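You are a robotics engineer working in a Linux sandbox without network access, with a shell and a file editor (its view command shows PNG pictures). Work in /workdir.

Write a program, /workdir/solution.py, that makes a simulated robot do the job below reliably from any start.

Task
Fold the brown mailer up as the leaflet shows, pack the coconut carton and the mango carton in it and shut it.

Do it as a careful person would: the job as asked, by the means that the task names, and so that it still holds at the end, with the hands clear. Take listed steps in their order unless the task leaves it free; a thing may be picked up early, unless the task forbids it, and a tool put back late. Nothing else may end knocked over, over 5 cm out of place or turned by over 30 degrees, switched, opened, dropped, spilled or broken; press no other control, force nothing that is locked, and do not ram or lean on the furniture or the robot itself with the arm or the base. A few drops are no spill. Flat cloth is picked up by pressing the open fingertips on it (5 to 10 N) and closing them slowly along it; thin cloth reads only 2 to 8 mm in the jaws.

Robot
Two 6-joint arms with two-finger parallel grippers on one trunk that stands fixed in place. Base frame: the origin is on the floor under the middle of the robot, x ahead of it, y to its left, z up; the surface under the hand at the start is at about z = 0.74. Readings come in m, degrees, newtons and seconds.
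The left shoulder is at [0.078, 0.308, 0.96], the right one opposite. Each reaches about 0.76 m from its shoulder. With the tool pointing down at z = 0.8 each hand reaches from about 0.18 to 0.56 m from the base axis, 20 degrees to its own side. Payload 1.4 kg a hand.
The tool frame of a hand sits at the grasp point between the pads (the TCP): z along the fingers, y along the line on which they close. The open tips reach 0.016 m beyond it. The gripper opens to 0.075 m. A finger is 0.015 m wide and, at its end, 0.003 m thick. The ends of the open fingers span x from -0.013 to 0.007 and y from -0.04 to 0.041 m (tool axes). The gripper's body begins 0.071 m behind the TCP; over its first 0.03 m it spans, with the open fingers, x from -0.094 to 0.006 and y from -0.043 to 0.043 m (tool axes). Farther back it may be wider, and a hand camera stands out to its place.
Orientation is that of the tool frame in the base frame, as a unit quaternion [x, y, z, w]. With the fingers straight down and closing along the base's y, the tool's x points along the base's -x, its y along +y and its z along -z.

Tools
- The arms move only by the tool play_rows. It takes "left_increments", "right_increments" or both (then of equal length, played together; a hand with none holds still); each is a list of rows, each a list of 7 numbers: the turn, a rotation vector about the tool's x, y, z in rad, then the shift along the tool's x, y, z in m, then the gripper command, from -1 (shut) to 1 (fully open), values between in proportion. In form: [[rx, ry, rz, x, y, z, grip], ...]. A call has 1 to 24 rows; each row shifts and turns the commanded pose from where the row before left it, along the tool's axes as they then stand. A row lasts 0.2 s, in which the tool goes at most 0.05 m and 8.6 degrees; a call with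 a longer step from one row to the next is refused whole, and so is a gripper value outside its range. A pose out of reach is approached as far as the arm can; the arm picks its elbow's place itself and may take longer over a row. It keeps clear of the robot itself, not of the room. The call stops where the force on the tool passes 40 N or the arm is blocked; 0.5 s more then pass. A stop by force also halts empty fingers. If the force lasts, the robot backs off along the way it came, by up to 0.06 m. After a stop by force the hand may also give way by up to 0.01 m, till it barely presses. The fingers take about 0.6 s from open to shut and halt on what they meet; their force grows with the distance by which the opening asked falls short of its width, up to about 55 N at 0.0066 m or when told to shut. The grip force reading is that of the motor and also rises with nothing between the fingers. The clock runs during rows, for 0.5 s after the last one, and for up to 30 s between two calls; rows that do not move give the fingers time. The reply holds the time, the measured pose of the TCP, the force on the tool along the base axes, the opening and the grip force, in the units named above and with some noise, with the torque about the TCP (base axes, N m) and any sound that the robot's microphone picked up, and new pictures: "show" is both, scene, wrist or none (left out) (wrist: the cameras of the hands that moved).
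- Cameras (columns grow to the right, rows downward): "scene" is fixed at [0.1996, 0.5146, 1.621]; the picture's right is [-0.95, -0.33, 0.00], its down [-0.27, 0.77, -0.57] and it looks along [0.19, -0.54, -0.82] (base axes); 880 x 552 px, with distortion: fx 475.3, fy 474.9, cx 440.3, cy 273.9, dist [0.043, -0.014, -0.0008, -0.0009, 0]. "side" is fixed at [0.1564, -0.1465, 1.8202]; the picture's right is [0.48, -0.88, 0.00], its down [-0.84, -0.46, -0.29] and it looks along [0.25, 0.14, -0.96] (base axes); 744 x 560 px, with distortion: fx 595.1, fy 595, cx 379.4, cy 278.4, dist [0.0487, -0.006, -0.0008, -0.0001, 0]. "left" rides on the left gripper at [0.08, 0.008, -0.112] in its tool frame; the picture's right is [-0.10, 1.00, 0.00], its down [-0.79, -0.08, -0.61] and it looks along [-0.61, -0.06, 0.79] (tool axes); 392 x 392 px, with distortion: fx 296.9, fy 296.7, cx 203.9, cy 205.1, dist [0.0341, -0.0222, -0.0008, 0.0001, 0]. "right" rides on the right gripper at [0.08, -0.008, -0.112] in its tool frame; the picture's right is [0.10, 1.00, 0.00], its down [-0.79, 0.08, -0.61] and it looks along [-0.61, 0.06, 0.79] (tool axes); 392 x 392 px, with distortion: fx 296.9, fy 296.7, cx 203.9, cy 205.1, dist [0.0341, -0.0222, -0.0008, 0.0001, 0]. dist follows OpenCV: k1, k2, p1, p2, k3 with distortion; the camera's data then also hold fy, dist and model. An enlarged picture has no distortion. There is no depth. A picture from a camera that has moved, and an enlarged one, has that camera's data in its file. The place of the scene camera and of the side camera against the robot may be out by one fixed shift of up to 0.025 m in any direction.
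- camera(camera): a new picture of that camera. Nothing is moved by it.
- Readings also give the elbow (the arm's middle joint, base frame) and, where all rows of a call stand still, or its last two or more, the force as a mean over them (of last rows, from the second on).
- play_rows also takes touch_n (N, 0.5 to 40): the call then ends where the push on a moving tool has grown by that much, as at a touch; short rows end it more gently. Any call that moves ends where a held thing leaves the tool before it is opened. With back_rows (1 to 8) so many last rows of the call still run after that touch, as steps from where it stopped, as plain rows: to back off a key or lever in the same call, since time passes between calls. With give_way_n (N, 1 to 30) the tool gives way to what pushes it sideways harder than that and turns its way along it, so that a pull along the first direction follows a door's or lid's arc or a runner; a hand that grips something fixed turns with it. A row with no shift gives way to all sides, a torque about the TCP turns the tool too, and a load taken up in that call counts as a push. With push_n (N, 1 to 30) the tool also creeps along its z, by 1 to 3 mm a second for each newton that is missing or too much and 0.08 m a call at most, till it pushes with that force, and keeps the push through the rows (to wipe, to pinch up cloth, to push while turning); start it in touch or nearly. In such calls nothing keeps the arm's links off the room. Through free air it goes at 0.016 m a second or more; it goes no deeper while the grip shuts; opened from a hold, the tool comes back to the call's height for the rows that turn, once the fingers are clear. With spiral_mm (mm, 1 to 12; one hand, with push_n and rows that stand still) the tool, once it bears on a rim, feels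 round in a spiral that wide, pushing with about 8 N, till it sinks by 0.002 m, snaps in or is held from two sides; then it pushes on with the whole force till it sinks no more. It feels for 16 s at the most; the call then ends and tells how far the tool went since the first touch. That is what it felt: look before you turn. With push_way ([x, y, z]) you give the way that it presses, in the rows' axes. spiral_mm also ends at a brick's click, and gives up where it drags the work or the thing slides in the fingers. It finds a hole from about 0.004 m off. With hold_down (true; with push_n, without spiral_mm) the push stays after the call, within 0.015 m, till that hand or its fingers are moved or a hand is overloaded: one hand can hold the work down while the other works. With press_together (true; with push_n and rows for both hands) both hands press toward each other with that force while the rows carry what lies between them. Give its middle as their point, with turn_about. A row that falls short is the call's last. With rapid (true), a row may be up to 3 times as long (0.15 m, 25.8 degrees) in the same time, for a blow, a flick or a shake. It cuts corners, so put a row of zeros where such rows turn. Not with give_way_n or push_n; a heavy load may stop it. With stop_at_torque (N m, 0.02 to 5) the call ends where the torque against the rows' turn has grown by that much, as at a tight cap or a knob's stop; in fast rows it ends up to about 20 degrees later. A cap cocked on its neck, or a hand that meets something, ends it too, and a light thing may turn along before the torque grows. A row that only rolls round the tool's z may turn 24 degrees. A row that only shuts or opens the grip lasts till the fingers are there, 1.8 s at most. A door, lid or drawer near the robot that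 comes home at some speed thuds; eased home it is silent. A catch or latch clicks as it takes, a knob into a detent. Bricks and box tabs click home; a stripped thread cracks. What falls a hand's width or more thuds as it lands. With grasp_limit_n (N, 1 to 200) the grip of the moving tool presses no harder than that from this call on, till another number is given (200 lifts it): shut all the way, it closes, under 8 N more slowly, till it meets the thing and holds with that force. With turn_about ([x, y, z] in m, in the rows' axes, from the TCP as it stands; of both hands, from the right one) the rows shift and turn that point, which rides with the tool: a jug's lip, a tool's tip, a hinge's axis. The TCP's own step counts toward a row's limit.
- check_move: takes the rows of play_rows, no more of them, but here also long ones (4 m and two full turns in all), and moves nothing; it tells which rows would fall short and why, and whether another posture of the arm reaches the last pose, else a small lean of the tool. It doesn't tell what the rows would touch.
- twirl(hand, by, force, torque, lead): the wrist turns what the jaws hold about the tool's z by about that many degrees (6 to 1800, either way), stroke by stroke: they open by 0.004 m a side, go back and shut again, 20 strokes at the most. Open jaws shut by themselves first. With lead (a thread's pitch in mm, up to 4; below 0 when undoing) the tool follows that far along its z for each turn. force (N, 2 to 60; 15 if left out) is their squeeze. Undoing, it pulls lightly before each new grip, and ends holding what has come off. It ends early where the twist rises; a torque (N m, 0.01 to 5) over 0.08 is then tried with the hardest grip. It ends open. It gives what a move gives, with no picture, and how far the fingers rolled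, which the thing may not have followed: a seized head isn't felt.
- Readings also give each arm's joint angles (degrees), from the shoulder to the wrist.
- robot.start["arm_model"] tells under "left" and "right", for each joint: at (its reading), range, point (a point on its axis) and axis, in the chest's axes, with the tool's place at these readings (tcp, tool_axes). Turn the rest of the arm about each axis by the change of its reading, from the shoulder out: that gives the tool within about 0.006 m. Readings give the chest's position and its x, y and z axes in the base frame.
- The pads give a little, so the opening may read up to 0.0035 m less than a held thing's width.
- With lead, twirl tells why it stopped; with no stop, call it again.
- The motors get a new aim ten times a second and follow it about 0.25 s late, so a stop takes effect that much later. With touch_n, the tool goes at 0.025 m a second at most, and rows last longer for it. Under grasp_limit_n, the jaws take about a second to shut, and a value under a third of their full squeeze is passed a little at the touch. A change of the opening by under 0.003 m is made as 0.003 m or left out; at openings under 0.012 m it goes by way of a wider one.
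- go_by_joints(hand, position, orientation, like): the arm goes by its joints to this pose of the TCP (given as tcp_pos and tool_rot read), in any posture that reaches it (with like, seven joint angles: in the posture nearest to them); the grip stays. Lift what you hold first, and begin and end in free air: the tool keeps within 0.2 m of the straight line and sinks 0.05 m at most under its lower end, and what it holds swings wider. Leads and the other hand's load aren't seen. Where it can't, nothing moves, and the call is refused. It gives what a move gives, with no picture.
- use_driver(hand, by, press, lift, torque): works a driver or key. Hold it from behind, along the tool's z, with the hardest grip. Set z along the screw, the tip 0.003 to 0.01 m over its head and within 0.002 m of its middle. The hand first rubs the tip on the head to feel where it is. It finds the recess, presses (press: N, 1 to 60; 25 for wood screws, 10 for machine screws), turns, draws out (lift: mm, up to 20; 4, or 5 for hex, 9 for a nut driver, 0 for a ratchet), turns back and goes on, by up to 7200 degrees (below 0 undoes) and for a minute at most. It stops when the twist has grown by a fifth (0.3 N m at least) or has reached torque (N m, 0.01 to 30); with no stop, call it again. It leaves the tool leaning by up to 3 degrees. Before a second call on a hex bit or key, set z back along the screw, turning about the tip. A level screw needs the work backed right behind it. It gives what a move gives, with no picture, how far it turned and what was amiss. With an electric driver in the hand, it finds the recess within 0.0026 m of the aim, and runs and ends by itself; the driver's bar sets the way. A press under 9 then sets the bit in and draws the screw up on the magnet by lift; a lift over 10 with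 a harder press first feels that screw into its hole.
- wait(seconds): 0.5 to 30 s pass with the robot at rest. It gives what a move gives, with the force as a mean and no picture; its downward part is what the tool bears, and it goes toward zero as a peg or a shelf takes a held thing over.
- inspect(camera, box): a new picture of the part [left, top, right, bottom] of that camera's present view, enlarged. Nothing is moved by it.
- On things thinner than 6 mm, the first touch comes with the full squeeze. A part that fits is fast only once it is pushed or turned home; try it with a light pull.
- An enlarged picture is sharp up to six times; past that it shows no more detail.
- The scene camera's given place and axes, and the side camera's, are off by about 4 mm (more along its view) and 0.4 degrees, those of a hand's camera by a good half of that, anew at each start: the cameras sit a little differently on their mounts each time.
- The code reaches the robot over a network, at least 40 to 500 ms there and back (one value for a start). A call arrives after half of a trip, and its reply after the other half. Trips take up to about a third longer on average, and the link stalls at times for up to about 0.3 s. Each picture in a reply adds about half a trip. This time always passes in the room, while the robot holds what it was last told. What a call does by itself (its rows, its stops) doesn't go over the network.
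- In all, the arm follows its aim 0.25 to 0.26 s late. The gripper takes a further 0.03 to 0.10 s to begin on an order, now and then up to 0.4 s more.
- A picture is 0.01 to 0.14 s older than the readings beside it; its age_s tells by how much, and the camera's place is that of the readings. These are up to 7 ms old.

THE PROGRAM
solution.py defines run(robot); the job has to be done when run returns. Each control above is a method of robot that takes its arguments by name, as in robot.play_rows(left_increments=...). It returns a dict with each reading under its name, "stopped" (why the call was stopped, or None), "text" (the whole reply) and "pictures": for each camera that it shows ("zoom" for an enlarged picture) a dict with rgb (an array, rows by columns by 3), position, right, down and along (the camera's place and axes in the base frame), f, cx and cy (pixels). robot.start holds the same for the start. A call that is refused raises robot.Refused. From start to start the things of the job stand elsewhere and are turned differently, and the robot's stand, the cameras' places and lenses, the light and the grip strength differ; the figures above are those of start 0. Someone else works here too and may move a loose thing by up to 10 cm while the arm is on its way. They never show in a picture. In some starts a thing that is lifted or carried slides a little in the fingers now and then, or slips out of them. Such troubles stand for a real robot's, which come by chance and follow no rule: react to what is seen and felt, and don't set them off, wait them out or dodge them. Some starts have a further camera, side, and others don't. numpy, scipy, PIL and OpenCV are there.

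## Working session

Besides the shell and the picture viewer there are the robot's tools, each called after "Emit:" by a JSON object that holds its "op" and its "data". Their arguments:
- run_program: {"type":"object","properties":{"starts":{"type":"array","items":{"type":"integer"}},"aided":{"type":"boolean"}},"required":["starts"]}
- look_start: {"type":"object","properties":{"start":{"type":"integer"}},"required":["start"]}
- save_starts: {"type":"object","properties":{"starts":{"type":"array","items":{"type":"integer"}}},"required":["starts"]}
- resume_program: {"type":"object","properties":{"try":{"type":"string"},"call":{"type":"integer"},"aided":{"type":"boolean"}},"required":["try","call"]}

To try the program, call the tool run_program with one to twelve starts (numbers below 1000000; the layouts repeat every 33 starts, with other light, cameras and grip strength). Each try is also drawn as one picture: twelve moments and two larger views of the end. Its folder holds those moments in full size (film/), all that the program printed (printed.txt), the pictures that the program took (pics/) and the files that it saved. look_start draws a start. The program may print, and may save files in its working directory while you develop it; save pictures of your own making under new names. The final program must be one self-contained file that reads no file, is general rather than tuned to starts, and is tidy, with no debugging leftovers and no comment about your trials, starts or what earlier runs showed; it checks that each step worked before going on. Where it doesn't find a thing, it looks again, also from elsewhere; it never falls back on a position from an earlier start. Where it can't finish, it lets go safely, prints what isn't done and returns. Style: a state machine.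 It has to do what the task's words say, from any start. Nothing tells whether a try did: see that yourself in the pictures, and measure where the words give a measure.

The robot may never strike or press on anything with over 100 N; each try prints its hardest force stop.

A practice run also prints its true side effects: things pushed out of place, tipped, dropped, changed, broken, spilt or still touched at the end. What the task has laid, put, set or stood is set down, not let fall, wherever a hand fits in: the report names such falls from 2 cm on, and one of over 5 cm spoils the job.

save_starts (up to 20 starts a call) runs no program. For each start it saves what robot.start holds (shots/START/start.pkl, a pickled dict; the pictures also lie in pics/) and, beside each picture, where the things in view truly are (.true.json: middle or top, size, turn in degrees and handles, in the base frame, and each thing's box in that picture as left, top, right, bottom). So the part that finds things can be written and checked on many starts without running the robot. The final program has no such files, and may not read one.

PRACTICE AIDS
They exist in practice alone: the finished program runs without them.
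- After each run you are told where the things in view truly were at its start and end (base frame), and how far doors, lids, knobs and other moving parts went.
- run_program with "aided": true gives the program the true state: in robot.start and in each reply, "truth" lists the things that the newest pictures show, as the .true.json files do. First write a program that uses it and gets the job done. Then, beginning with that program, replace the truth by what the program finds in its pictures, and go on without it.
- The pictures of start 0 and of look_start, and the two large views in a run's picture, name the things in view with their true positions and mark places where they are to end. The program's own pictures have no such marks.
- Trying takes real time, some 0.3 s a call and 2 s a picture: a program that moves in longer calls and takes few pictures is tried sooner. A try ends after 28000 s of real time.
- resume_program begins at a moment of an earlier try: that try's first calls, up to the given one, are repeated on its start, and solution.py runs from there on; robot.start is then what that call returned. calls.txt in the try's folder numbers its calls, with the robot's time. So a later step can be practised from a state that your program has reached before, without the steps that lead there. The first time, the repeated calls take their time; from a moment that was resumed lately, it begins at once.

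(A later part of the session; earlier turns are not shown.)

```bash
cd /workdir; cat src/c_fold.py; cat src/d_job.py
```

```text
# ---------------------------------------------------------------- the mailer's creases

HINGE_Z = CARD / 2
WALL_V, WALL = 56.5, 63.5           # creases of the front and back wall; their height
EAR_U, EAR = 89.5, 53.0             # creases of the ears; their length
SIDE_U, SIDE = 93.2, 63.1           # creases of the outer side walls; their height
RIM, INNER = 6.7, 62.0              # width of a side wall's top; height of the inner wall
LID, TUCK = 109.7, 58.0             # lengths of the lid and its tuck flap
WING_U, WING = 82.0, 54.0           # creases of the lid's wings; their width
RIGHT, BACK = np.eye(3)[:2]


class Crease:
    """A fold line: a point on it, the way its flap lies at 0 degrees, and the way it rises."""

    def __init__(self, point, out, rise):
        self.point, self.out, self.rise = (np.array(each, float) for each in (point, out, rise))

    def along(self, angle):
        return self.out * cosd(angle) + self.rise * sind(angle)

    def at(self, radius, angle, behind=0.0):
        """A point so far out on the flap, and so far behind its middle plane."""
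        return self.point + radius * self.along(angle) - behind * self.along(angle + 90)

    def beside(self, angle, radius, u):
        """The crease of a flap on this one's side edge."""
        return Crease([u, *self.at(radius, angle)[1:]], RIGHT, self.along(angle + 90))

    def astride(self, angle, camera):
        """Tool axes that point down this flap, with the camera toward one end of the crease."""
        z, x = -self.along(angle), np.cross(self.out, self.rise)
        x = x * np.sign(x @ camera)
        return np.stack([x, np.cross(z, x), z], axis=1)


FRONT_WALL = Crease([0, -WALL_V, HINGE_Z], -BACK, UP)
BACK_WALL = Crease([0, WALL_V, HINGE_Z], BACK, UP)
OUTER_WALL = Crease([SIDE_U, 0, HINGE_Z], RIGHT, UP)
LID_HINGE = Crease(BACK_WALL.at(62.9, 90), UP, -BACK)


def inner_wall(outer, rim, v):
    """The inner wall's crease, with the outer wall at one angle and its top at another to it."""
    point = OUTER_WALL.at(SIDE, outer) + RIM * OUTER_WALL.along(outer + rim)
    return Crease(point + v * BACK, RIGHT, UP)


def tuck_flap(lid, u):
    """The tuck flap's crease, with the lid so far from upright."""
    return Crease(LID_HINGE.at(LID, lid) + u * RIGHT, UP, -BACK)


def arc(first, last, step=8.0):
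    return np.linspace(first, last, int(abs(last - first) / step) + 2)


class Hand:
    """An arm in the mailer's frame, mirrored so that u grows toward that arm's own side."""

    def __init__(self, arm, box):
        self.arm, self.box = arm, box
        self.mirror = np.array([arm.side, 1.0, 1.0])

    def vector(self, direction):
        return self.box.axes @ (self.mirror * direction)

    def pose(self, point, axes, opening=0.0, finger=None, force=None):
        """The pose with the fingertips at a point; with finger, only the one on that side."""
        x, z = self.vector(axes[:, 0]), self.vector(axes[:, 2])
        y = np.cross(z, x)
        tip = self.box.world(self.mirror * point)
        if finger is not None:
            tip = tip - y * np.sign(y @ self.vector(finger)) * opening / 2
        pose = Pose(tip, np.stack([x, y, z], axis=1), opening)
        return pose if force is None else self.arm.exerting(pose, self.vector(force))

    def place(self, finger=None):
        """Where the fingertips are; with finger, only the one on that side."""
        tip, axes = self.arm.pose()[:2]
        if finger is not None:
            tip = tip + axes[:, 1] * np.sign(axes[:, 1] @ self.vector(finger)) * self.arm.gap() / 2
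        return self.mirror * self.box.local(tip)

    def axes(self):
        x, _, z = (self.mirror[:, None] * (self.box.axes.T @ self.arm.target().axes)).T
        return np.stack([x, np.cross(z, x), z], axis=1)

    def go(self, point, axes, opening=0.0, finger=None, **options):
        return self.arm.follow([self.pose(point, axes, opening, finger)], **options)

    def arrive(self, way, within=1.5):
        """Goes to the first pose in free air, then exactly to the last."""
        self.arm.follow(way[:1], step=40, rest=1)
        self.arm.learn()
        self.arm.follow(way[1:], step=20, rest=1)
        self.arm.settle(within)

    def come_down(self, point, axes, opening=0.0, finger=None, over=95.0):
        self.arrive([self.pose([*point[:2], z], axes, opening, finger) for z in (max(over, point[2]), point[2])])

    def rise(self, to=100.0):
        self.arm.shift(UP * max(0.0, to - self.place()[2]))

    def feel(self, point, axes, opening=0.0, finger=None):
        """Sets a fingertip down on what lies flat at a point; tells at what height that is."""
        self.go(np.array(point) - 5 * UP, axes, opening, finger, step=4, rest=2)
        return self.place(finger)[2]

    def press(self, u, v, axes, force=23.0):
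        """Holds the mailer's floor down with the closed fingertips."""
        self.come_down([u, v, 14], axes)
        level = self.feel([u, v, CARD], axes)
        self.arm.follow([self.pose([u, v, level], axes, force=-0.8 * force * UP)], step=4)
        self.arm.hold_down(force)

    def peel(self, crease, length, axes, push, height, opening=32.0):
        """Bends a flap up off the table by the friction of one finger's pad, pressed against its edge."""
        self.come_down(crease.at(length + 6, 0, -10), axes, opening, crease.out, over=40)
        level = self.feel(crease.at(length + 6, 0, HINGE_Z), axes, opening, crease.out) - HINGE_Z - 1.5
        way = [(length + 3, 0), (length - 15, 0)]
        way += [(np.sqrt(length ** 2 - lift ** 2) - push, lift) for lift in (1, 3, 5, 7, *np.arange(9, height + 1, 3))]
        self.arm.follow([self.pose(crease.at(radius, 0, -level - lift), axes, opening, crease.out)
                         for radius, lift in way], step=4, rest=4)

    def scoop(self, crease, length, angle, camera, opening=32.0):
        """Gets one finger under a flap that stands a little open, and swings it up between the jaws."""
        axes = crease.astride(min(angle, 52), camera)
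        self.go(crease.at(length + 14, 0, -18), self.axes(), opening, crease.out, step=12)
        self.come_down(crease.at(length + 8, 0, -10), axes, opening, crease.out, over=12)
        level = self.feel(crease.at(length + 8, 0, 0), axes, opening, crease.out) - HINGE_Z
        way = [self.pose(crease.at(radius, 0, -level - lift), axes, opening, crease.out)
               for radius, lift in ((length + 4, 1.5), (length - 12, 1.5))]
        way += [self.pose(crease.at(length - 14, a, 1), crease.astride(max(a, 52), camera), opening, crease.out)
                for a in arc(10, angle)]
        self.arm.follow(way, step=6)


# ---------------------------------------------------------------- the job

ROLL_AXES, ROLL_V = attitude(270, 45, 270), 23.0    # the hand leans clear of the upright lid
JAW_ROOT = np.array([6.5, 0.0, -73.0])              # where the jaws cross, from the fingertips


class Job:
    def __init__(self, robot):
        self.link = Link(robot)
        self.arms = [Arm(self.link, "left"), Arm(self.link, "right")]
        self.box = None
        self.angles = {}

    def hands(self, side=1):
        """The hand of that side, and the other."""
        left, right = (Hand(arm, self.box) for arm in self.arms)
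        return (right, left) if side > 0 else (left, right)

    def park(self, arm):
        tip = arm.target().tip
        arm.move([*tip[:2], max(tip[2], 150)])
        arm.move([300, -400 * arm.side, 200], attitude(180), step=45)

    def wrist_view(self, arm):
        picture = self.link.call("camera", camera=arm.name)["pictures"][arm.name]
        view = View(picture)
        tip, axes = arm.reading()
        view.hide(tip + hand_shape(arm.gap()) @ axes.T, 9)
        return view

    def calibrate(self, doubt=20.0):
        calibration = Calibration(self.arms, self.box, doubt)
        for side in (-1, 1):
            for u, v, z, camera, lean, toward in (
                    (110, 0, 130, 270, 0, 0), (30, -110, 70, 0, 12, 270), (40, -10, 70, 0, 15, 270),
                    (100, -50, 60, 0, 45, 0), (130, 85, 60, 270, 12, 0), (90, 30, 70, 270, 40, 275),
                    (215, 0, 60, 270, 12, 0), (130, 0, 80, 270, 60, 345), (80, 0, 70, 270, 25, 270),
                    (20, 30, 80, 315, 0, 0)):
                hand = self.hands(side)[0]
                hand.go([u, v, z], attitude(camera, lean, toward), OPEN, rest=2)
                calibration.add(hand.arm, self.wrist_view(hand.arm))
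                self.box = calibration.frame
            self.park(hand.arm)

    def start_front_wall(self):
        """Peels up the right front ear and lifts the front wall by it."""
        hand, holder = self.hands(1)
        holder.press(22, 28, attitude(270, 22, 0))
        ear, axes = FRONT_WALL.beside(0, 26, EAR_U), attitude(270, 14, 0)
        hand.go(ear.at(45, 0, -100), axes, 32, step=40)
        hand.peel(ear, EAR, axes, 25, 30)

        def pose(angle, opening, radius=26):
            ear = FRONT_WALL.beside(angle, 38, EAR_U)
            return hand.pose(ear.at(radius, 52), ear.astride(52, FRONT_WALL.along(angle)), opening)

        hand.scoop(ear, EAR, 52, -BACK)
        hand.arm.follow([pose(0, 12)], step=5)
        hand.arm.follow([pose(0, 0)], rest=3)
        hand.arm.follow([pose(angle, 0) for angle in arc(0, 36, 4)], rest=5)
        hand.arm.follow([pose(angle, 0) for angle in arc(36, 17, 6)] + [pose(17, 24)] * 2 + [pose(17, 24, 75)], step=12)
        hand.rise(70)

    def bend_front_wall(self, rest, over, dwell):
        """Pushes the front wall from its rest to an angle with one finger's pad."""
        hand, holder = self.hands(1)
        crease = Crease([24, -WALL_V, HINGE_Z], -BACK, UP)

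        def pose(angle, load=1.0, clear=0.0):
            axes = spin(RIGHT, 14) @ attitude(0, 36, 0)
            tip = crease.at(WALL, angle, 1) - 10 * crease.along(76) if angle < 76 else crease.at(WALL - 10, angle, 1)
            force = 4.5 * crease.along(angle + 90) - np.interp(angle, (40, 76), (2, 0)) * crease.along(angle)
            tip[2] = max(tip[2], 5.5)
            return hand.pose(tip - clear * BACK, axes, np.interp(angle, (30, 90), (50, 30)), crease.out, load * force)

        start = pose(rest, 0, 10)
        hand.arrive([start.moved((90 - start.tip[2]) * UP), start.moved(8 * UP)], 2.0)
        hand.arm.follow([start], step=4)
        for part in np.array_split(arc(rest, over), 5):
            hand.arm.follow([pose(angle) for angle in part], step=6)
        self.link.call("wait", seconds=dwell)
        hand.arm.follow([pose(angle, np.interp(angle, (over * 0.7, over), (0, 1))) for angle in arc(over, over * 0.5)], step=8)
        hand.arm.shift(hand.vector([25, -4, 50]))

    def flatten_front_ear(self, wall):
        """Presses the bent ear flat again, near its foot, where that leaves the wall standing."""
        hand, holder = self.hands(1)
        ear, axes = FRONT_WALL.beside(wall, 13, EAR_U), attitude(270, 14, 0)
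        hand.come_down(ear.at(42, 45), axes, over=60)
        hand.go(ear.at(42, 0, 4), axes, step=5, rest=12)
        hand.rise(70)

    def turn_front_ear(self, side, wall=85.0, over=150.0):
        """Pushes the ear round near its foot, where that doesn't tip the wall, far enough that it will stay."""
        hand, holder = self.hands(side)
        ear = FRONT_WALL.beside(wall, 8, EAR_U)

        def pose(angle, load=0.0):
            axes = attitude(np.interp(angle, (30, 150), (205, 250)), 17, np.interp(angle, (0, 90, 150), (295, 355, 385)))
            tip = ear.at(39, angle, np.interp(angle, (0, 70), (4.5, 7.5)))
            return hand.pose([*tip[:2], np.interp(angle, (60, 150), (9, 7))], axes, force=load * ear.along(angle + 90))

        hand.arrive([pose(-55).moved(70 * UP), pose(-55)], 2.0)
        for part in np.array_split(arc(-45, over), 6):
            hand.arm.follow([pose(angle, 2.2) for angle in part], step=8)
        self.link.call("wait", seconds=6)
        hand.arm.follow([pose(angle) for angle in arc(over - 10, 72, 15)], step=12)
        hand.rise(85)

    def turn_back_ear(self, side):
        """Turns the ear over like a page, far enough that it will stay upright."""
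        hand, holder = self.hands(side)
        ear = BACK_WALL.beside(0, 30, EAR_U)
        hand.go(ear.at(45, 0, -100), attitude(270, 14, 0), 32, step=40)
        hand.peel(ear, EAR, attitude(270, 14, 0), 25, 30)
        hand.scoop(ear, EAR, 52, -BACK)

        def pose(angle, load):
            axes = attitude(270, np.interp(angle, (52, 85), (38, 12)), 0)
            return hand.pose(ear.at(44, angle, 1.3), axes, 32, RIGHT, load * ear.along(angle + 90))

        hand.arm.follow([pose(angle, 1.8) for angle in arc(56, 150)], step=8, rest=2)
        self.link.call("wait", seconds=6)
        hand.arm.follow([pose(angle, 0) for angle in arc(140, 80, 15)], step=12)
        hand.rise(85)

    def bend_side(self, side, over=80.0):
        """Peels up a side strip and swings it nearly upright, so that it stays half up."""
        hand, holder = self.hands(side)
        flap, axes = inner_wall(0, 0, -5), attitude(270, 14, 0)
        hand.go(flap.at(50, 0, -100), axes, 32, step=40)
        hand.peel(flap, INNER, axes, 22, 48)
        hand.scoop(flap, INNER, 26, -BACK)

        def pose(outer, inner, load):
            flap = inner_wall(outer, inner / 3, np.interp(outer, (10, 50), (-5, -14)))
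            lean = np.interp(outer + inner, (52, 100), (38, 8))
            axes = spin(RIGHT, np.interp(outer, (10, 45), (0, 28))) @ attitude(270, lean, 0)
            return hand.pose(flap.at(46, outer + inner, 1.3), axes, 32, RIGHT, load * flap.along(outer + inner + 90))

        hand.arm.stroke([pose(outer, np.interp(outer, (4, 20), (28, 35)), 1.0) for outer in arc(4, over, 6)], 5, 10)
        self.link.call("wait", seconds=6)
        hand.arm.follow([pose(outer, np.interp(outer, (40, over), (8, 30)), 0) for outer in arc(over - 6, 36, 10)], step=15)
        hand.rise(140)

    def nudge_front_wall(self, side):
        """Pushes the front wall upright from outside, as far as its ears let it."""
        hand, holder = self.hands(side)
        crease, axes = Crease([72, -WALL_V, HINGE_Z], -BACK, UP), attitude(215, 17, 330)
        hand.come_down(crease.at(52, 62), axes, over=110)
        hand.arm.follow([hand.pose(crease.at(52, angle, 4.5), axes, force=2 * BACK) for angle in arc(70, 95)], step=5, rest=3)
        hand.arm.follow([hand.pose(crease.at(52, 72, 4.5), axes)], step=6)
        hand.rise(110)

    def back_ear_pose(self, hand, angle, lean, opening=0.0, lift=0.0, press=0.0, ear=76):
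        point = BACK_WALL.beside(angle, 40, EAR_U).at(31 + lift, ear)
        axes = spin(BACK_WALL.along(angle), 90 - ear) @ attitude(270, lean, 270)
        return hand.pose(point, axes, opening, force=-press * UP)

    def turn_back_wall(self, start, end, lean):
        """The left hand takes the back wall by its ear and turns it up."""
        hand, holder = self.hands(-1)
        hand.arrive([self.back_ear_pose(hand, start, lean, 46, lift, ear=88) for lift in (55, 0)], 2.0)
        hand.arm.follow([self.back_ear_pose(hand, start, lean, opening) for opening in (14, 0)], step=4, rest=4, grasp_limit_n=200)
        for part in np.array_split(arc(start, end, 4), 3):
            hand.arm.follow([self.back_ear_pose(hand, angle, angle - start + lean) for angle in part], step=6)

    def raise_back_wall(self):
        hand, holder = self.hands(-1)
        start = 0
        while start < 33:
            end = start + 52
            self.turn_back_wall(start, end, 2)
            self.link.call("wait", seconds=6)
            rest = 0.63 * (end - 16)
            hand.arm.follow([self.back_ear_pose(hand, angle, angle - start + 2) for angle in arc(end, rest + 3)], step=8)
            hand.arm.follow([self.back_ear_pose(hand, rest + 3, rest - start + 5, 46, ear=ear) for ear in (76, 88)])
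            start = rest
        self.turn_back_wall(start, 89, start - 37)
        hand.arm.follow([self.back_ear_pose(hand, 89, 52, press=6)], step=4, rest=2)
        holder.rise(135)

    def roll_pose(self, hand, outer, inner, load=0.0, drag=0.0):
        """The hand with its inner finger's back on the inner wall, near the wall's edge."""
        flap, angle = inner_wall(outer, inner / 2, ROLL_V), outer + inner
        tip = flap.at(INNER, angle) + flap.at(-17, max(angle, 90), 3.5) - flap.point
        opening = np.interp(inner, (100, 125), (OPEN, SIDE_U + 3 - tip[0]))
        return hand.pose(tip, ROLL_AXES, opening, -RIGHT, load * flap.along(angle + 90) - drag * UP)

    def roll_side(self, side, rest=40.0):
        """One finger carries the inner wall over the ears and down; the other meets it outside the outer wall."""
        hand, holder = self.hands(side)
        start = self.roll_pose(hand, rest - 6, 16).moved(hand.vector(10 * RIGHT))
        hand.arrive([start.moved(60 * UP), start], 3.0)
        way = [self.roll_pose(hand, outer, np.interp(outer, (rest, rest + 15, 88), (18, 35, 40)), 1.0)
               for outer in arc(rest, 88)]
        way += [self.roll_pose(hand, 90, inner, np.interp(inner, (40, 110, 130), (1.5, 2.5, 0)),
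                               np.interp(inner, (110, 130), (0, 2.5))) for inner in arc(46, 165)]
        hand.arm.stroke(way, 9, 7, grasp_limit_n=25)

    def seat_side(self, side):
        """Squeezes the rolled wall so that its tabs stand over their slots, and presses its top with the jaws' root."""
        hand, holder = self.hands(side)
        arm, clicks = hand.arm, self.link.clicks

        def bear(force, opening, height=18):
            pose = hand.pose([SIDE_U - RIM / 2, ROLL_V, height], ROLL_AXES, opening)
            arm.follow([arm.exerting(pose, force * hand.vector([0, 0.15, -1]), JAW_ROOT)], step=6, rest=2)

        for height in (18, 23, 28):
            bear(4, 16, height)
            arm.grip(0, 4, grasp_limit_n=25)
            if arm.gap() < 11.5:
                break
        else:
            raise Failed("the inner wall won't stand upright")
        arm.grip(0, 1, grasp_limit_n=8)
        told = 8.0
        for _ in range(9):
            latched = self.link.clicks >= clicks + 2
            if latched and arm.force()[2] > 21:
                break
            told += np.clip(30 - arm.force()[2], -8, 8)
            bear(told, 14 if latched else 0)
        if self.link.clicks == clicks:
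            raise Failed("the tabs won't go into their slots")
        bear(told * 0.6, 14)
        arm.grip(0, 3, grasp_limit_n=25)

    def let_go_of_side(self, side):
        hand, _ = self.hands(side)
        hand.arm.follow([hand.arm.exerting(hand.arm.target(), -3 * UP, JAW_ROOT)], step=6)
        hand.arm.grip(30, grasp_limit_n=200)
        hand.arm.shift(hand.vector([0, -45, 95]), step=15)

    def grasp_of(self, carton):
        """The arm, the tool's axes and its lean with which a carton is best taken across its width."""
        def merit(choice):
            arm, axes, lean = choice
            room = min(arm.room(Pose(carton.origin + height * UP, axes)) for height in (7, 70))
            return min(room, 15) - lean / 10

        return max(((arm, attitude(camera, lean, camera), lean) for arm in self.arms
                    for camera in (carton.yaw, carton.yaw + 180) for lean in (0, 12, 24, 36)), key=merit)

    def pack(self, carton, level):
        """Sets a carton down in the middle of the box, on what is so high there."""
        arm, axes, lean = self.grasp_of(carton)
        hand, _ = self.hands(arm.side)
        grasp = Pose(carton.origin + 8 * UP, axes, OPEN)
        hand.arrive([grasp.moved(80 * UP), grasp])
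        arm.grip(0, 8, grasp_limit_n=10)
        if not 40 < arm.gap() < 50:
            raise Failed("the carton isn't in the hand")
        arm.shift(100 * UP, step=15)
        axes = attitude(0, lean, 0)
        hand.go([150, -25, 115], axes, step=20)
        hand.arrive([hand.pose([0, -8, 110], axes), hand.pose([0, -2, level + 20], axes)])
        hand.go([0, -2, level + 4], axes, step=4, rest=2)
        arm.grip(56, grasp_limit_n=200)
        hand.go([0, -6, 110], axes, 56, step=15)
        hand.go([170, -35, 130], axes, 56)
        hand.go([260, -20, 170], attitude(0, 40, 0), 56)

    def hold_front_wall(self, side, force=16.0):
        """Grips the front wall near one end and bears down on it."""
        hand, _ = self.hands(side)
        grip = hand.pose([42, -WALL_V, 45], attitude(0, 45, 0), 34)
        hand.arrive([grip.moved(hand.vector([50, 0, 70])), grip.moved(hand.vector([24, 0, 28]))])
        hand.arm.follow([grip], step=8, rest=1)
        hand.arm.grip(0, 4, grasp_limit_n=200)
        hand.arm.follow([hand.arm.exerting(grip._replace(opening=0), -force * UP)], step=4, rest=2)

    def let_go_of_front_wall(self, side):
        hand, _ = self.hands(side)
        hand.arm.follow([hand.arm.exerting(hand.arm.target(), -4 * UP)], step=6)
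        hand.arm.grip(30)
        hand.arm.shift(hand.vector([55, -6, 70]), step=15)

    def fold_wing(self, side, lid, gap=19.0):
        """One finger pushes the wing round; the jaws then pinch it toward the lid, so that it will stay square."""
        hand, _ = self.hands(side)
        axes = attitude(0, 66, 0)

        def pose(angle, load=0.0, opening=56.0):
            wing = LID_HINGE.beside(lid + 2 * load * cosd(angle), 64, WING_U)
            return hand.pose(wing.at(38, angle, 3), axes, opening, -BACK, load * wing.along(angle + 90))

        start = pose(-24)
        hand.arrive([start.moved(hand.vector([50, 0, 25])), start], 2.0)
        hand.arm.stroke([pose(angle, 2.0) for angle in arc(-10, 115)], 3, 8)
        pinch = LID_HINGE.at(64, lid) + [46, 1.3 - gap / 2, 0]
        hand.arm.follow([hand.pose(pinch + [6, 0, 0], axes, 48), hand.pose(pinch, axes, gap)], step=4, rest=3)
        self.link.call("wait", seconds=6)
        hand.arm.follow([hand.pose(pinch + [4, -4, 0], axes, 50), pose(112), pose(85), pose(85).moved(hand.vector([60, 0, 15]))], step=8)

    def fold_tuck(self, lid, back=-28.0, over=110.0):
        """Takes the tuck flap by its corner and turns it forward, while the lid gives way backward."""
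        hand, holder = self.hands(1)

        def pose(lid, tuck, opening=0.0, back=0.0, load=0.0):
            axes = spin(RIGHT, lid + tuck) @ attitude(0, 33, 0)
            tip = tuck_flap(lid, 30).at(24, lid + tuck) - back * axes[:, 2]
            return hand.pose(tip, axes, opening, force=-load * LID_HINGE.along(lid + 90))

        hand.go([170, 10, 230], attitude(0, 40, 0), 50)
        hand.arrive([pose(lid, 0, 50, 65), pose(lid, 0, 50)], 2.0)
        hand.arm.grip(0, 4, grasp_limit_n=200)
        hand.arm.stroke([pose(lid + (back - lid) * share, over * share, load=2) for share in np.linspace(0.08, 1, 16)], 4, 8)
        self.link.call("wait", seconds=6)
        hand.arm.follow([pose(-10, 62), pose(-10, 62, 40)], step=8, rest=2)
        hand.arm.follow([pose(-10, 62, 40, 70)])

    def hold_rim(self, side, force=18.0):
        """Bears down on a side wall's top, clear of the lid's way."""
        hand, _ = self.hands(side)
        axes, spot = attitude(270, 35, 0), np.array([SIDE_U - 2, -12, SIDE + CARD])
        hand.come_down(spot + 8 * UP, axes, finger=None, over=120)
        level = hand.feel(spot, axes)
        hand.arm.follow([hand.pose([*spot[:2], level], axes, force=-0.8 * force * UP)], step=4)
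        hand.arm.hold_down(force)

    def corner_pose(self, hand, lid, tuck, radius, pitch, gape=0.0):
        """The hand astride the lid's corner: one fingertip so far out on the tuck flap, the other on the lid."""
        axes = spin(RIGHT, pitch) @ attitude(0, 16, 0)
        front, across, normal = tuck_flap(lid, 0).at(radius, lid + tuck, 2), -axes[:, 1], LID_HINGE.along(lid + 90)
        opening = (LID_HINGE.at(0, lid, 3) - front) @ normal / (across @ normal)
        force = np.interp(tuck, (76, 112), (0, 4.5)) * LID_HINGE.along(lid + tuck + 90) * (gape == 0) + 1.5 * normal
        return hand.pose(front + opening * across, axes, min(OPEN, opening + gape), BACK, force)

    def lower_lid(self, lid, tuck):
        """Draws the lid down by its corner, pinches the tuck flap in and leads it behind the front wall."""
        hand, _ = self.hands(1)
        start = self.corner_pose(hand, lid, tuck, 17, 18)._replace(strain=np.zeros(6))
        hand.arrive([start.moved(45 * UP), start.moved(10 * UP)], 2.0)
        ways = [[(angle, 76, 17, np.interp(angle, (0, 45), (18, 0))) for angle in arc(lid, 46, 4)],
                [(46, 82, radius, 0) for radius in arc(17, 44, 4)],
                [(46, angle, 44, (angle - 82) / 2.2) for angle in arc(82, 116, 4)],
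                [(angle, 116, 44, angle - 31) for angle in arc(46, 66, 3)],
                [(67, 116, 44, 34, 8), (69, 116, 44, 34, 18), (76, 116, 44, 30, 34)]]
        for way in ways:
            hand.arm.stroke([self.corner_pose(hand, *each) for each in way], 3, 4)

    def press_lid(self):
        """Presses the lid home near its front edge."""
        hand, _ = self.hands(1)
        axes = attitude(0, 16, 0)
        hand.come_down([0, -34, 100], axes, over=125)
        hand.arm.stroke([hand.pose([0, -34, height], axes, force=-2 * UP) for height in arc(92, 67, 3)], 3, 4, rest=2)
        self.link.call("wait", seconds=4)
        hand.rise(130)

    def drag(self, spots, frames, force=7.0):
        """Slides the flat blank through the frames with each hand's fingertips pressed on a spot of it."""
        ways = {}
        for arm, spot in zip(self.arms, spots):
            axes = attitude(180 + 15 * arm.side)
            tips = [frame.world([*spot, 0]) for frame in frames]
            arm.follow([Pose(tips[0] + 110 * UP, axes)], step=40, rest=1)
            arm.learn()
            arm.move(tips[0] + 20 * UP, rest=1)
            arm.settle(2.0)
            arm.touch(-35 * UP)
            lag = 1.5 * force * unit(tips[-1] - tips[-2])
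            tips = tips[:1] * 4 + tips[1:] + [tips[-1] + lag] * 3 + tips[-1:]
            ways[arm] = [Pose(tip + arm.target().tip[2] * UP, axes) for tip in tips]
        self.link.play({arm: arm.rows(way, 0, 1) for arm, way in ways.items()}, push_n=force)
        for arm in self.arms:
            arm.stay_on_line(arm.aim, arm.sent, -UP, force / STIFFNESS)
        self.link.play({arm: arm.rows([way[-1].moved(100 * UP)], 0, 4) for arm, way in ways.items()})
```

```bash
cd /workdir; cat /tmp/full.py dev/harness.py dev/build.py dev/dry.py dev/geo.py dev/lay.py dev/last.sh dev/sheet.py
```

```text
def look(job, side, label, both=True):
    """dev: pictures from the look-outs, belief from the truth"""
    hand = job.hands(side)[0]
    tall = job.angles.get(('back', 0), 0) > 45
    for k, (p, cam) in enumerate((((140, -70, 140), 305), ((175, -30, 150) if tall else (150, 10, 140), 5))):
        if DRY or both or k == 0:
            hand.go(p, attitude(cam), OPEN, rest=2)
            if not DRY: keep(f'{label}_{k}', dict(job.link.call('camera', camera=hand.arm.name)['pictures'][hand.arm.name], arm=side))
    if DRY:
        if label == 'back': job.angles['back', 0] = 89
        return
    r = job.link.readings
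    for cam in (hand.arm.name, 'scene', 'side'):
        if cam != hand.arm.name: r = job.link.call('camera', camera=cam)
        job.box = true_frame(r) or job.box
        for k, v in true_angles(r).items():
            name = {'out': 'outer', 'top': 'rim', 'in': 'inner', 'fe': 'front ear', 'be': 'back ear', 'w': 'wing'}.get(k[:-1])
            job.angles[(name, 1 if k[-1] == 'R' else -1) if name else (k, 0)] = v
        if true_frame(r) and len(true_angles(r)) >= 9: break
    for k in range(2):
        if f'{label}_{k}' in OUT: OUT[f'{label}_{k}'].update(frame=(job.box.x, job.box.y, job.box.yaw), angles=dict(job.angles))
    say(label, '[%.0f %.0f %.0f]' % (job.box.x, job.box.y, job.box.yaw), ' '.join(f"{k[0].replace(' ', '_')}{' +-'[k[1]].strip()}={v:.0f}" for k, v in sorted(job.angles.items()) if abs(v - Dev.said.get(k, 0)) > 1.5))
    Dev.said = dict(job.angles)
Dev.said = {}
def A(job, name, side, default):
    return default if DRY else job.angles.get((name, side), default)
def s_front(job):
    job.start_front_wall(); look(job, 1, 'started')
    job.flatten_front_ear(A(job, 'front', 0, 15)); look(job, 1, 'flat')
    job.bend_front_wall(A(job, 'front', 0, 10), 154, 7); look(job, 1, 'wall')
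def s_right(job):
    hand, holder = job.hands(1)
    holder.rise(40); holder.press(55, 28, attitude(270, 10, 0))
    job.turn_front_ear(1, A(job, 'front', 0, 87)); look(job, 1, 'feR')
    job.turn_back_ear(1); look(job, 1, 'beR')
    job.bend_side(1); look(job, 1, 'stripR')
def s_left(job):
    hand, holder = job.hands(1)
    holder.rise(100); holder.go([150, -20, 140], attitude(270))
    hand.go([50, -28, 150], attitude(270, 16, 270))
    hand.press(50, -28, attitude(270, 16, 270)); look(job, -1, 'swap')
    job.turn_front_ear(-1, A(job, 'front', 0, 85)); look(job, -1, 'feL')
    job.turn_back_ear(-1); look(job, -1, 'beL')
def s_back(job):
    hand, holder = job.hands(1)
    holder.go([130, 80, 110], attitude(270))
    job.raise_back_wall(); job.angles['back', 0] = 89; look(job, 1, 'back')
    job.nudge_front_wall(1); look(job, 1, 'nudged')
def s_rollR(job):
    job.hands(1)[0].go([130, -30, 150], attitude(270, 30, 270), 75)
    job.roll_side(1, A(job, 'outer', 1, 35)); job.seat_side(1)
def s_rollL(job):
    hand = job.hands(-1)[0]
    hand.arm.grip(46); hand.arm.shift(hand.vector([5, -30, 80])); look(job, -1, 'seatedR')
    job.bend_side(-1); look(job, -1, 'stripL')
    hand = job.hands(-1)[0]; hand.go([130, -30, 150], attitude(270, 30, 270), 75)
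    job.roll_side(-1, A(job, 'outer', -1, 35)); job.seat_side(-1)
    job.let_go_of_side(1); job.let_go_of_side(-1)
    job.hands(1)[0].go([260, -20, 170], attitude(0, 40, 0), 56); look(job, -1, 'sides')
def s_pack(job):
    for k, name in enumerate(('coconut', 'mango')):
        if not DRY: job.pack(true_carton(job, name), CARD + 21 * k)
        look(job, 2 * k - 1, 'packed' + name)
        job.hands(2 * k - 1)[0].go([260, -20, 170], attitude(0, 40, 0), 56)
def s_wings(job):
    for side in (-1, 1):
        job.hold_front_wall(-side); look(job, side, 'held%d' % side)
        job.fold_wing(side, A(job, 'lid', 0, 0)); look(job, side, 'wing%d' % side)
        if side < 0: job.let_go_of_front_wall(1); job.hands(1)[0].go([200, -40, 170], attitude(0, 30, 0), 56)
    job.fold_tuck(A(job, 'lid', 0, 0)); look(job, 1, 'tuck')
    job.let_go_of_front_wall(-1); look(job, -1, 'free')
def s_shut(job):
    job.hands(-1)[0].go([150, -20, 150], attitude(270, 35, 0), 0)
    job.hold_rim(-1); look(job, 1, 'rim')
    job.hands(1)[0].go([150, -20, 240], attitude(0, 35, 0), 30)
    job.lower_lid(A(job, 'lid', 0, -6), A(job, 'tuck', 0, 60))
    job.hands(1)[0].rise(130); look(job, 1, 'low')
    job.press_lid(); look(job, 1, 'shut')
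    hand = job.hands(-1)[0]; hand.arm.shift(hand.vector([60, 0, 90])); look(job, 1, 'end')
STEPS = [s_front, s_right, s_left, s_back, s_rollR, s_rollL, s_pack, s_wings, s_shut]
def steps(job, first=0, last=99):
    for step in STEPS[first:last]:
        step(job); mark(step.__name__[2:])


# ======== DEV HARNESS ========
import pickle, base64, zlib, time as _time
np.set_printoptions(precision=1, suppress=True, linewidth=170)
OUT = {}; DATA = []
def say(*a):
    with open('log.txt', 'a') as f: print(*a, file=f)
def truth(r): return {t['name'].replace('brown mailer', 'm'): t for t in r.get('truth') or []}
SHORT = {'m front wall': 'front', 'm back wall': 'back', 'm lid': 'lid', 'm tuck flap': 'tuck'}
for _n, _s in (('left', 'L'), ('right', 'R')):
    SHORT.update({f'm {_n} outer wall': 'out' + _s, f'm {_n} wall top': 'top' + _s, f'm {_n} inner wall': 'in' + _s,
                  f'm {_n} front ear': 'fe' + _s, f'm {_n} back ear': 'be' + _s, f'm {_n} lid wing': 'w' + _s})
def true_angles(r): return {SHORT.get(k, k): v['now'] for k, v in truth(r).items() if 'now' in v}
def true_frame(r):
    t = truth(r); m = t.get('m')
    if not m: return None
    yaw = m['yaw']
    for a, b in (('right inner wall', 'left inner wall'), ('right outer wall', 'left outer wall')):
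        if 'm ' + a in t and 'm ' + b in t and (a[6] == 'o' or max(abs(v['now']) for k, v in t.items() if 'now' in v) < 1):
            key = 'pivot' if a[6] == 'o' else 'centre'
            d = np.array(t['m ' + a][key]) - t['m ' + b][key]; yaw = np.degrees(np.arctan2(d[1], d[0])); break
    return Frame(m['centre'][0] * 1000, m['centre'][1] * 1000, yaw)
def state_text(r):
    m = truth(r).get('m')
    return ('[%d %d %d %.0f/%d] ' % (*np.round(np.array(m['centre']) * 1000 - TABLE), m['yaw'], m['tilt']) if m else '') + \
        ' '.join(f'{k}={v:.0f}' for k, v in sorted(true_angles(r).items()) if abs(v) > 1.5)
class Dev:
    told = False; all = False; job = None; quiet = False; count = 0; last = ''
def other(arm):
    o = [a for a in Dev.job.arms if a is not arm][0]; F = o.force() @ (Dev.job.box or Frame(0, 0, 0)).axes
    return ' |O %.0f %.0f %.0f' % tuple(F) if np.linalg.norm(F) > 6 else ''
_call = Link.call
def call(self, name, **kw):
    r = _call(self, name, **kw); Dev.count += 1; job = Dev.job
    if name == 'play_rows' and job is not None:
        for arm in job.arms:
            if arm.name + '_increments' in kw:
                DATA.append((arm.side, arm.sent, arm.reading(), arm.force(), np.array(r[arm.name + '_torque']), bool(r['stopped']), Dev.count))
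                tip, axes = arm.pose()[:2]; B = job.box or Frame(0, 0, 0)
                f = lambda v, n=0: ' '.join(f'{x:.{n}f}' for x in v)
                st = state_text(r); snd = [l[:150] for l in r['text'].split('\n') if any(w in l.lower() for w in ('sound', 'click', 'hear', 'thud')) or arm.name + ' hand out of reach' in l]
                line = f"#{Dev.count} {r['time_s']:.0f}s {arm.name[0]} tip {f(B.local(tip))} |e {f((tip - arm.target()[0]) @ B.axes)} |F {f(arm.force() @ B.axes)} |g {arm.gap():.0f}" + other(arm) + \
                    (' STOP' if r['stopped'] else '') + (' ' + str(r['stopped'])[:260 if not Dev.told else 70] if r['stopped'] and 'touch_n' not in kw else '') + ' ' + ' '.join(snd)
                Dev.told = Dev.told or bool(r['stopped'] and 'touch_n' not in kw)
                if Dev.quiet and not (r['stopped'] and 'touch_n' not in kw) and not snd:
                    with open('full.txt', 'a') as g: print(line, st, file=g)
                    continue
                with open('full.txt', 'a') as g: print(line, st, file=g)
                if len(kw[arm.name + '_increments']) > 2 or st != Dev.last or r['stopped'] or Dev.all: say(line, st if st != Dev.last else '')
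                Dev.last = st
    return r
Link.call = call
def snap(name, cam='side', at=(0, 20, 40), half=200):
    job = Dev.job
    if DRY: return
    c, size = job.dev_cams[cam]; P = job.box.world(at)
    px = c.project(P); w = half * c.lens[0] / c.depth(P); H, W = size
    box = [max(0, px[0] - w), max(0, px[1] - w * H / W), min(W, px[0] + w), min(H, px[1] + w * H / W)]
    r = job.link.call('inspect', camera=cam, box=[int(b) for b in box])
    keep(name, r['pictures']['zoom']); say('snap', name, state_text(r)); Dev.last = state_text(r)
def keep(name, picture):
    job = Dev.job
    OUT[name] = dict(picture, truth=job.link.readings.get('truth'), box=job.box and (job.box.x, job.box.y, job.box.yaw),
                     arms=[(a.reading(), a.gap(), a.model.copy()) for a in job.arms])
def pack_state(job):
    robot = job.link.robot; job.link.robot = None; job.link.readings.pop('pictures', None)
    import io
    class P(pickle.Pickler):
        def reducer_override(self, o):
            if isinstance(o, type) and o.__module__ == Job.__module__: return (eval, (o.__name__, 'G'))
            return NotImplemented
    def enc(o, memo={}):
        if isinstance(o, (list, tuple)): return (list if isinstance(o, list) else tuple)(enc(x, memo) for x in o)
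        if isinstance(o, dict): return {k: enc(v, memo) for k, v in o.items()}
        if type(o).__module__ == Job.__module__:
            if id(o) not in memo:
                memo[id(o)] = d = {'__cls__': type(o).__name__}; d.update(enc(o.__dict__, memo))
            return memo[id(o)]
        return o
    blob = pickle.dumps((enc(job, {}), Dev.count)); job.link.robot = robot
    return blob
def unpack_state(blob, robot):
    memo = {}
    def dec(o):
        if isinstance(o, (list, tuple)): return type(o)(dec(x) for x in o)
        if isinstance(o, dict):
            if '__cls__' not in o: return {k: dec(v) for k, v in o.items()}
            if id(o) not in memo:
                memo[id(o)] = x = object.__new__(globals()[o['__cls__']])
                x.__dict__.update({k: dec(v) for k, v in o.items() if k != '__cls__'})
            return memo[id(o)]
        return o
    data, Dev.count = pickle.loads(blob); job = dec(data); job.link.robot = robot
    return job
def mark(name):
    if DRY: return
    open(f'ck_{name}.pkl', 'wb').write(pack_state(Dev.job)); say(f'== ck {name} call {Dev.count}')
DRY = False
def dev_job(robot):
    if RESUME: job = unpack_state(zlib.decompress(base64.b64decode(RESUME)), robot)
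    else:
        job = Job(robot)
        job.dev_cams = {k: (Camera.of(p), p['rgb'].shape[:2]) for k, p in robot.start.get('pictures', {}).items() if k in ('side', 'scene')}
    for a in job.arms:
        if not hasattr(a, 'strain'): a.strain = np.zeros(6)
    if not hasattr(job.link, 'clicks'): job.link.clicks = 0
    Dev.job = job
    return job
def run(robot):
    job = dev_job(robot)
    try: experiment(job)
    except Failed as e: say('FAILED', e)
    finally: pickle.dump(OUT, open('out.pkl', 'wb')); pickle.dump(DATA, open('data.pkl', 'wb'))
def tipsnap(name, arm, half=36):
    if DRY: return
    r = Dev.job.link.call('inspect', camera=arm.name, box=[int(np.clip(v, 0, 392)) for v in (204 - half, 181 - half * 0.75, 204 + half, 181 + half * 0.75)])
    keep(name, r['pictures']['zoom'])
def relocate(job):
    if DRY: return
    job.box = true_frame(job.link.call('wait', seconds=0.5)) or job.box
def angle(job, name, default):
    return default if DRY else true_angles(job.link.readings).get(name, default)
def note(job, label=''):
    if not DRY: say(label, state_text(job.link.call('wait', seconds=0.5)))
def wristsnap(name, arm, at, half=40):
    if DRY: return
    job = Dev.job
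    pic = job.link.call('camera', camera=arm.name)['pictures'][arm.name]
    cam = Camera.of(pic).moved(error_terms(arm.side, *arm.reading()) @ arm.model, arm.reading()[0])
    P = job.box.world(at); px = cam.project(P); w = half * cam.lens[0] / cam.depth(P)
    r = job.link.call('inspect', camera=arm.name, box=[int(np.clip(v, 0, 392)) for v in (px[0] - w, px[1] - w * 0.75, px[0] + w, px[1] + w * 0.75)])
    keep(name, r['pictures']['zoom']); say('snap', name, state_text(r))
def true_carton(job, name):
    if DRY: return Frame(420, 380 if name == 'coconut' else -400, 30)
    t = truth(job.link.call('camera', camera='side' if 'side' in job.dev_cams else 'scene')).get(name + ' carton') or truth(job.link.call('camera', camera='scene'))[name + ' carton']
    say(name, t['centre'], t['yaw'], t['tilt'])
    return Frame(t['centre'][0] * 1000, t['centre'][1] * 1000, t['yaw'])
"""build.py exp.py [run ckname]"""
import sys,glob,base64,zlib,pickle
src=''.join(open(f).read() for f in sorted(glob.glob('/workdir/src/*.py')))
res='None'
if len(sys.argv)>2:
    d=sorted(glob.glob('/workdir/runs/%s*'%sys.argv[2]))[0]; b=open(f'{d}/ck_{sys.argv[3]}.pkl','rb').read()
    res=repr(base64.b64encode(zlib.compress(b)).decode()); print('resume try',d.split('/')[-1],'call',pickle.loads(b)[1])
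open('/workdir/solution.py','w').write(src+open('/workdir/dev/harness.py').read()+'RESUME = '+res+'\n'+open(sys.argv[1]).read())
"""ideal robot: runs solution.py's experiment, reports hand-hand, table, slab clearance and joint room"""
import sys,os,numpy as np,pickle
sys.path.insert(0,'/workdir/dev'); import model as M
from scipy.spatial.transform import Rotation as Rot
os.makedirs('/tmp/dry',exist_ok=True); os.chdir('/tmp/dry'); open('log.txt','w')
G={'__name__':'sol'}; exec(open('/workdir/solution.py').read(),G); G['DRY']=True
SLAB={'slab':M.box((-0.1,0.165),(-0.44,0.44),(0.81,0.872)),'pole':M.cyl((0,0,0.86),(0,0,1.6),0.04)}
TRACE=[]; LABEL=['']
G['mark']=lambda n:(LABEL.__setitem__(0,n),print('--',n))
class Fake:
    class Refused(Exception): pass
    def __init__(s):
        s.start=pickle.load(open('/workdir/shots/32/start.pkl','rb')); s.start.pop('pictures'); s.n=0; s.t=0; s.load(s.start); s.frames=[]
    def load(s,r):
        s.P={h:[np.array(r[h+'_tcp_pos']),Rot.from_quat(r[h+'_tool_rot']).as_matrix(),r[h+'_finger_gap']*1000] for h in('left','right')}
    def reply(s,stop=None):
        r=dict(stopped=stop,text='',time_s=s.t,pictures={})
        for h,(p,R,g) in s.P.items(): r.update({h+'_tcp_pos':p,h+'_tool_rot':Rot.from_matrix(R).as_quat(),h+'_finger_gap':g/1000,h+'_contact_force':np.zeros(3),h+'_grasp_force':0,h+'_torque':np.zeros(3)})
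        return r
    def wait(s,seconds): s.t+=seconds; return s.reply()
    def play_rows(s,left_increments=None,right_increments=None,**kw):
        s.n+=1; worst={}; stop=None
        inc={h:v for h,v in(('left',left_increments),('right',right_increments)) if v}
        N=len(list(inc.values())[0]); s.t+=0.2*N+0.7
        for i in range(N):
            for h,v in inc.items():
                p,R,g=s.P[h]; r=v[i]; assert np.linalg.norm(r[:3])<0.15 and np.linalg.norm(r[3:6])<0.05,r
                s.P[h]=[p+R@r[3:6],R@Rot.from_rotvec(r[:3]).as_matrix(),(r[6]+1)*37.5]
            if 'touch_n' in kw and any(min(v[:,2].min() for v in M.arm_parts(h,*s.P[h]).values())<0.7415 for h in inc): stop='touch'; break
            if i%2 and i<N-1: continue
            A={h:M.arm_parts(h,*s.P[h]) for h in s.P}
            for h in inc: TRACE.append((LABEL[0],h,*s.P[h]))
            def note(k,val,w=''):
                if k not in worst or val<worst[k][0]: worst[k]=(round(val),w)
            for c in M.clearance(A['left'],A['right'],0.012)[:1]: note('HANDS',c[0],c[1:])
            for h in inc:
                for c in M.clearance({k:v for k,v in A[h].items() if k!='upper'},SLAB,0.012)[:1]: note('SLAB',c[0],c[1:])
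                q,room=M.ik(h,*s.P[h][:2])
                if room<4: note('ROOM',room,q.round())
                for k,v in A[h].items():
                    if k[-2:]!='_0' and v[:,2].min()<0.745: note('TABLE',(v[:,2].min()-0.74)*1000,k)
        s.frames.append({h:list(v) for h,v in s.P.items()})
        if worst: print('call',s.n,[h[0] for h in inc],worst)
        return s.reply(stop)
G['Hand'].peel=lambda s,c,l,a,p,h,o=32.,**k: s.arm.follow([s.pose(c.at(r,an,b),a,o,c.out) for r,an,b in((l+5,0,-45),(l+5,0,0),(l,0,0),(l,13,0))])
G['Arm'].exerting=lambda s,p,f,at=0:p; G['Hand'].feel=lambda s,p,a,o=0.,f=None:(s.go(p,a,o,f),p[2])[1]
G['Arm'].hold_down=lambda s,f:None
rb=Fake(); G['RESUME']=None; G['JOINT_FRICTION']=np.zeros(6); job=G['dev_job'](rb)
x=float(sys.argv[1]) if len(sys.argv)>1 else 378
job.box=G['Frame'](x,float(sys.argv[2]) if len(sys.argv)>2 else 0,-90)
G['experiment'](job); print('calls',rb.n,'time',round(rb.t)); pickle.dump(rb.frames,open('frames.pkl','wb'))
pickle.dump(TRACE,open('trace.pkl','wb'))
"""fast offline clearance in the mailer's frame (mm), right-hand convention"""
import sys; sys.path.insert(0,'/workdir/dev')
import numpy as np, cv2, functools
import model as M
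from scipy.spatial import ConvexHull
exec(open('/workdir/src/a_base.py').read())
np.set_printoptions(precision=1,suppress=True,linewidth=170)
def _pts(o,step=5):
    o=np.array(o,float); P=[a+(b-a)*t for a,b in zip(o,np.roll(o,-1,0)) for t in np.arange(0,1,3/np.linalg.norm(b-a))]
    g=np.mgrid[o[:,0].min():o[:,0].max():step+2,o[:,1].min():o[:,1].max():step+2].reshape(2,-1).T
    P+=[p for p in g if cv2.pointPolygonTest(o.astype(np.float32),tuple(p),False)>0]
    return np.c_[np.array(P),np.full(len(P),1.3)]
PP={n:_pts(v[3]) for n,v in M.PAN.items()}
def cloud(ang,names):
    F=M.card_frames(ang); return np.vstack([PP[n]@F[n][0].T+F[n][1] for n in names])
@functools.lru_cache(None)
def hand(gap):
    P={k:v*1000-[0,0,16] for k,v in M.hand_parts(gap,'right').items()}
    P['j5']=M.cyl((-44,0,-182),(-44,0,-225),34)
    E=[np.unique(ConvexHull(v).equations.round(4),axis=0) for v in P.values()]; n=max(map(len,E))
    return list(P),np.array([np.vstack([e]+[e[:1]]*(n-len(e))) for e in E]),list(P.values())
def clear(tip,axes,gap,C,skip=0,who=False):
    names,E,_=hand(gap); Q=(C-tip)@axes
    if skip: Q=Q[Q[:,2]<-skip]
    Q=Q[(Q[:,2]<30)&(np.abs(Q[:,1])<80+gap/2)&(np.abs(Q[:,0])<135)]
    if not len(Q): return (30,'') if who else 30
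    d=(E[...,:3]@Q.T+E[...,3:]).max(1).min(1)-1.3
    return (min(d.min(),30),names[d.argmin()]) if who else min(d.min(),30)
def low(tip,axes,gap):
    n,_,V=hand(gap); return min((v@axes[2]).min() for k,v in zip(n,V) if k[-2:]!='_0')+tip[2]
def hcloud(tip,axes,gap):
    return _hc(gap)@axes.T+tip
@functools.lru_cache(None)
def _hc(gap):
    P=[]
    for v in hand(gap)[2]:
        for s in ConvexHull(v).simplices:
            a,b,c=v[s]; n=int(max(np.linalg.norm(a-b),np.linalg.norm(a-c),np.linalg.norm(b-c))/9)+1
            P+=[a+(b-a)*i/n+(c-a)*j/n for i in range(n+1) for j in range(n+1-i)]
    P=np.array(P); return P[np.unique((P/5).round(),axis=0,return_index=True)[1]]
def room(tip,axes,x,side=1,y=0,yaw=-90):
    B=Frame(x,y,yaw); return posture(side,B.world(tip),B.axes@axes)[1]
def show(ang,hands,x=400,views=((200,30),(180,0),(90,0)),fn='/tmp/a.png',half=.2,yaw=-90):
    B=Frame(x,0,yaw); H={}
    for h,(tip,axes,gap) in hands.items():
        R=B.axes@axes; H[h]=((B.world(tip)+TABLE-16*R[:,2])/1000,R,gap)
    im=M.view(M.Frame([x/1000,0],yaw),ang,H,views,half=half)
    if fn: cv2.imwrite(fn,im)
    return im
def mirror(u,v,z,cam,lean=0,to=0): return np.array([-u,v,z],float),attitude(180-cam,lean,180-to)
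from scipy.spatial import cKDTree
def _tube(p,q,r):
    d=unit(q-p); a=unit(np.cross(d,[.3,.5,.81])); b=np.cross(d,a); t=np.arange(16)*np.pi/8
    ring=r*(np.outer(np.cos(t),a)+np.outer(np.sin(t),b)); s=np.linspace(0,1,int(np.linalg.norm(q-p)/14)+2)
    return np.vstack([((p+s[:,None]*(q-p))[:,None]+ring).reshape(-1,3),p+ring*.5,q+ring*.5])
def acloud(side,tip,axes,gap,x=365,y=0):
    """whole arm as points in the mailer's frame (unmirrored), and joint room"""
    B=Frame(x,y,-90); J,rm=posture(side,B.world(tip),B.axes@axes)
    E,K,W=J[2][0],J[3][0],J[4][0]; l=J[3][1]; a5=J[4][1]
    P=np.vstack([_tube(E,K,36),_tube(K-36*l,K+36*l,36),_tube(W+30*a5,W+100*a5,32),_tube(K,W+60*a5,30)])
    return np.vstack([B.local(P),hcloud(tip,axes,round(gap))]),rm
def find_holder(work,cards,us,vs,cams,leans=((0,0),),gap=0,x=365,top=8,z=2.6):
    """work: right-hand poses (tip,axes,gap); cards: point clouds. Holder is the left hand (own-side u)."""
    T=cKDTree(np.vstack([acloud(1,*w,x)[0] for w in work])); C=np.vstack(cards); res=[]
    for u in us:
      for v in vs:
        for cam in cams:
          for lean,to in leans:
            tip,A=mirror(u,v,z,cam,lean,to); P,rm=acloud(-1,tip,A,gap,x)
            if rm<0: continue
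            c=clear(tip,A,gap,C[C[:,2]>6]); 
            if c<0: continue
            d=T.query(P,distance_upper_bound=40)[0].min()
            res.append((round(min(d,40)),round(c),round(rm),u,v,cam,lean,to))
    res.sort(key=lambda r:-min(r[0]-6,r[1],r[2]*1.5,14)+0.03*r[6]+0.02*r[3])
    for r in res[:top]: print('hands %d card %d room %d | u %d v %d cam %d lean %d to %d'%r)
exec(open('/workdir/src/c_fold.py').read().replace('CARD / 2','1.3'))
def fpose(point,axes,gap,finger):
    y=axes[:,1]; return np.array(point)-y*np.sign(y@finger)*gap/2,axes,gap

def traced(labels,hand='right',x=378,zmax=75):
    import pickle
    B=Frame(x,0,-90); out=[]
    for l,h,p,R,g in pickle.load(open('/tmp/dry/trace.pkl','rb')):
        if l in labels and h==hand:
            t=B.local(p*1000-TABLE+16*R[:,2]); A=B.axes.T@R
            if h=='left': t=t*[-1,1,1]; A=np.diag([-1,1,1])@A@np.diag([1,-1,1])
            if t[2]<zmax: out.append((t,A,g))
    return out
import json,glob,pickle,numpy as np
def things(s):
    T={}
    for f in sorted(glob.glob(f'/workdir/shots/{s}/pics/*.true.json')):
        for x in json.load(open(f))['things']: T[x['name']]=x
    return T
def lay(s):
    T=things(s); return [(T[n]['centre'][0]*1000,T[n]['centre'][1]*1000,T[n]['yaw']) for n in('brown mailer','coconut carton','mango carton')]
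#!/bin/bash
d=$(ls -d /workdir/runs/* | tail -1); echo $d; cat $d/log.txt | tail -${1:-60} | sed -E "s/(${2:-zzz})=-?[0-9]+ ?//g" | cut -c1-${3:-330}
import sys,pickle,cv2,numpy as np,glob
run=sorted(glob.glob('/workdir/runs/*'))[-1] if sys.argv[1]=='-' else glob.glob('/workdir/runs/%s*'%sys.argv[1])[0]
o=pickle.load(open(run+'/out.pkl','rb'))
cols=int(sys.argv[2]); W=int(sys.argv[3]); keys=sys.argv[4:] or list(o)
H=int(W*0.72); ims=[]
for k in keys:
    im=o[k]['rgb']; sc=min(W/im.shape[1],H/im.shape[0]); im=cv2.resize(im,None,fx=sc,fy=sc,interpolation=cv2.INTER_AREA)
    im=(255*(im/255.)**0.75).astype(np.uint8)
    c=np.zeros((H,W,3),np.uint8); c[:im.shape[0],:im.shape[1]]=im[:H,:W]
    cv2.putText(c,k,(4,16),0,0.55,(255,255,0),2); ims.append(c)
while len(ims)%cols: ims.append(np.zeros((H,W,3),np.uint8))
cv2.imwrite('/tmp/a.png',np.vstack([np.hstack(ims[i:i+cols]) for i in range(0,len(ims),cols)])[:,:,::-1])
```

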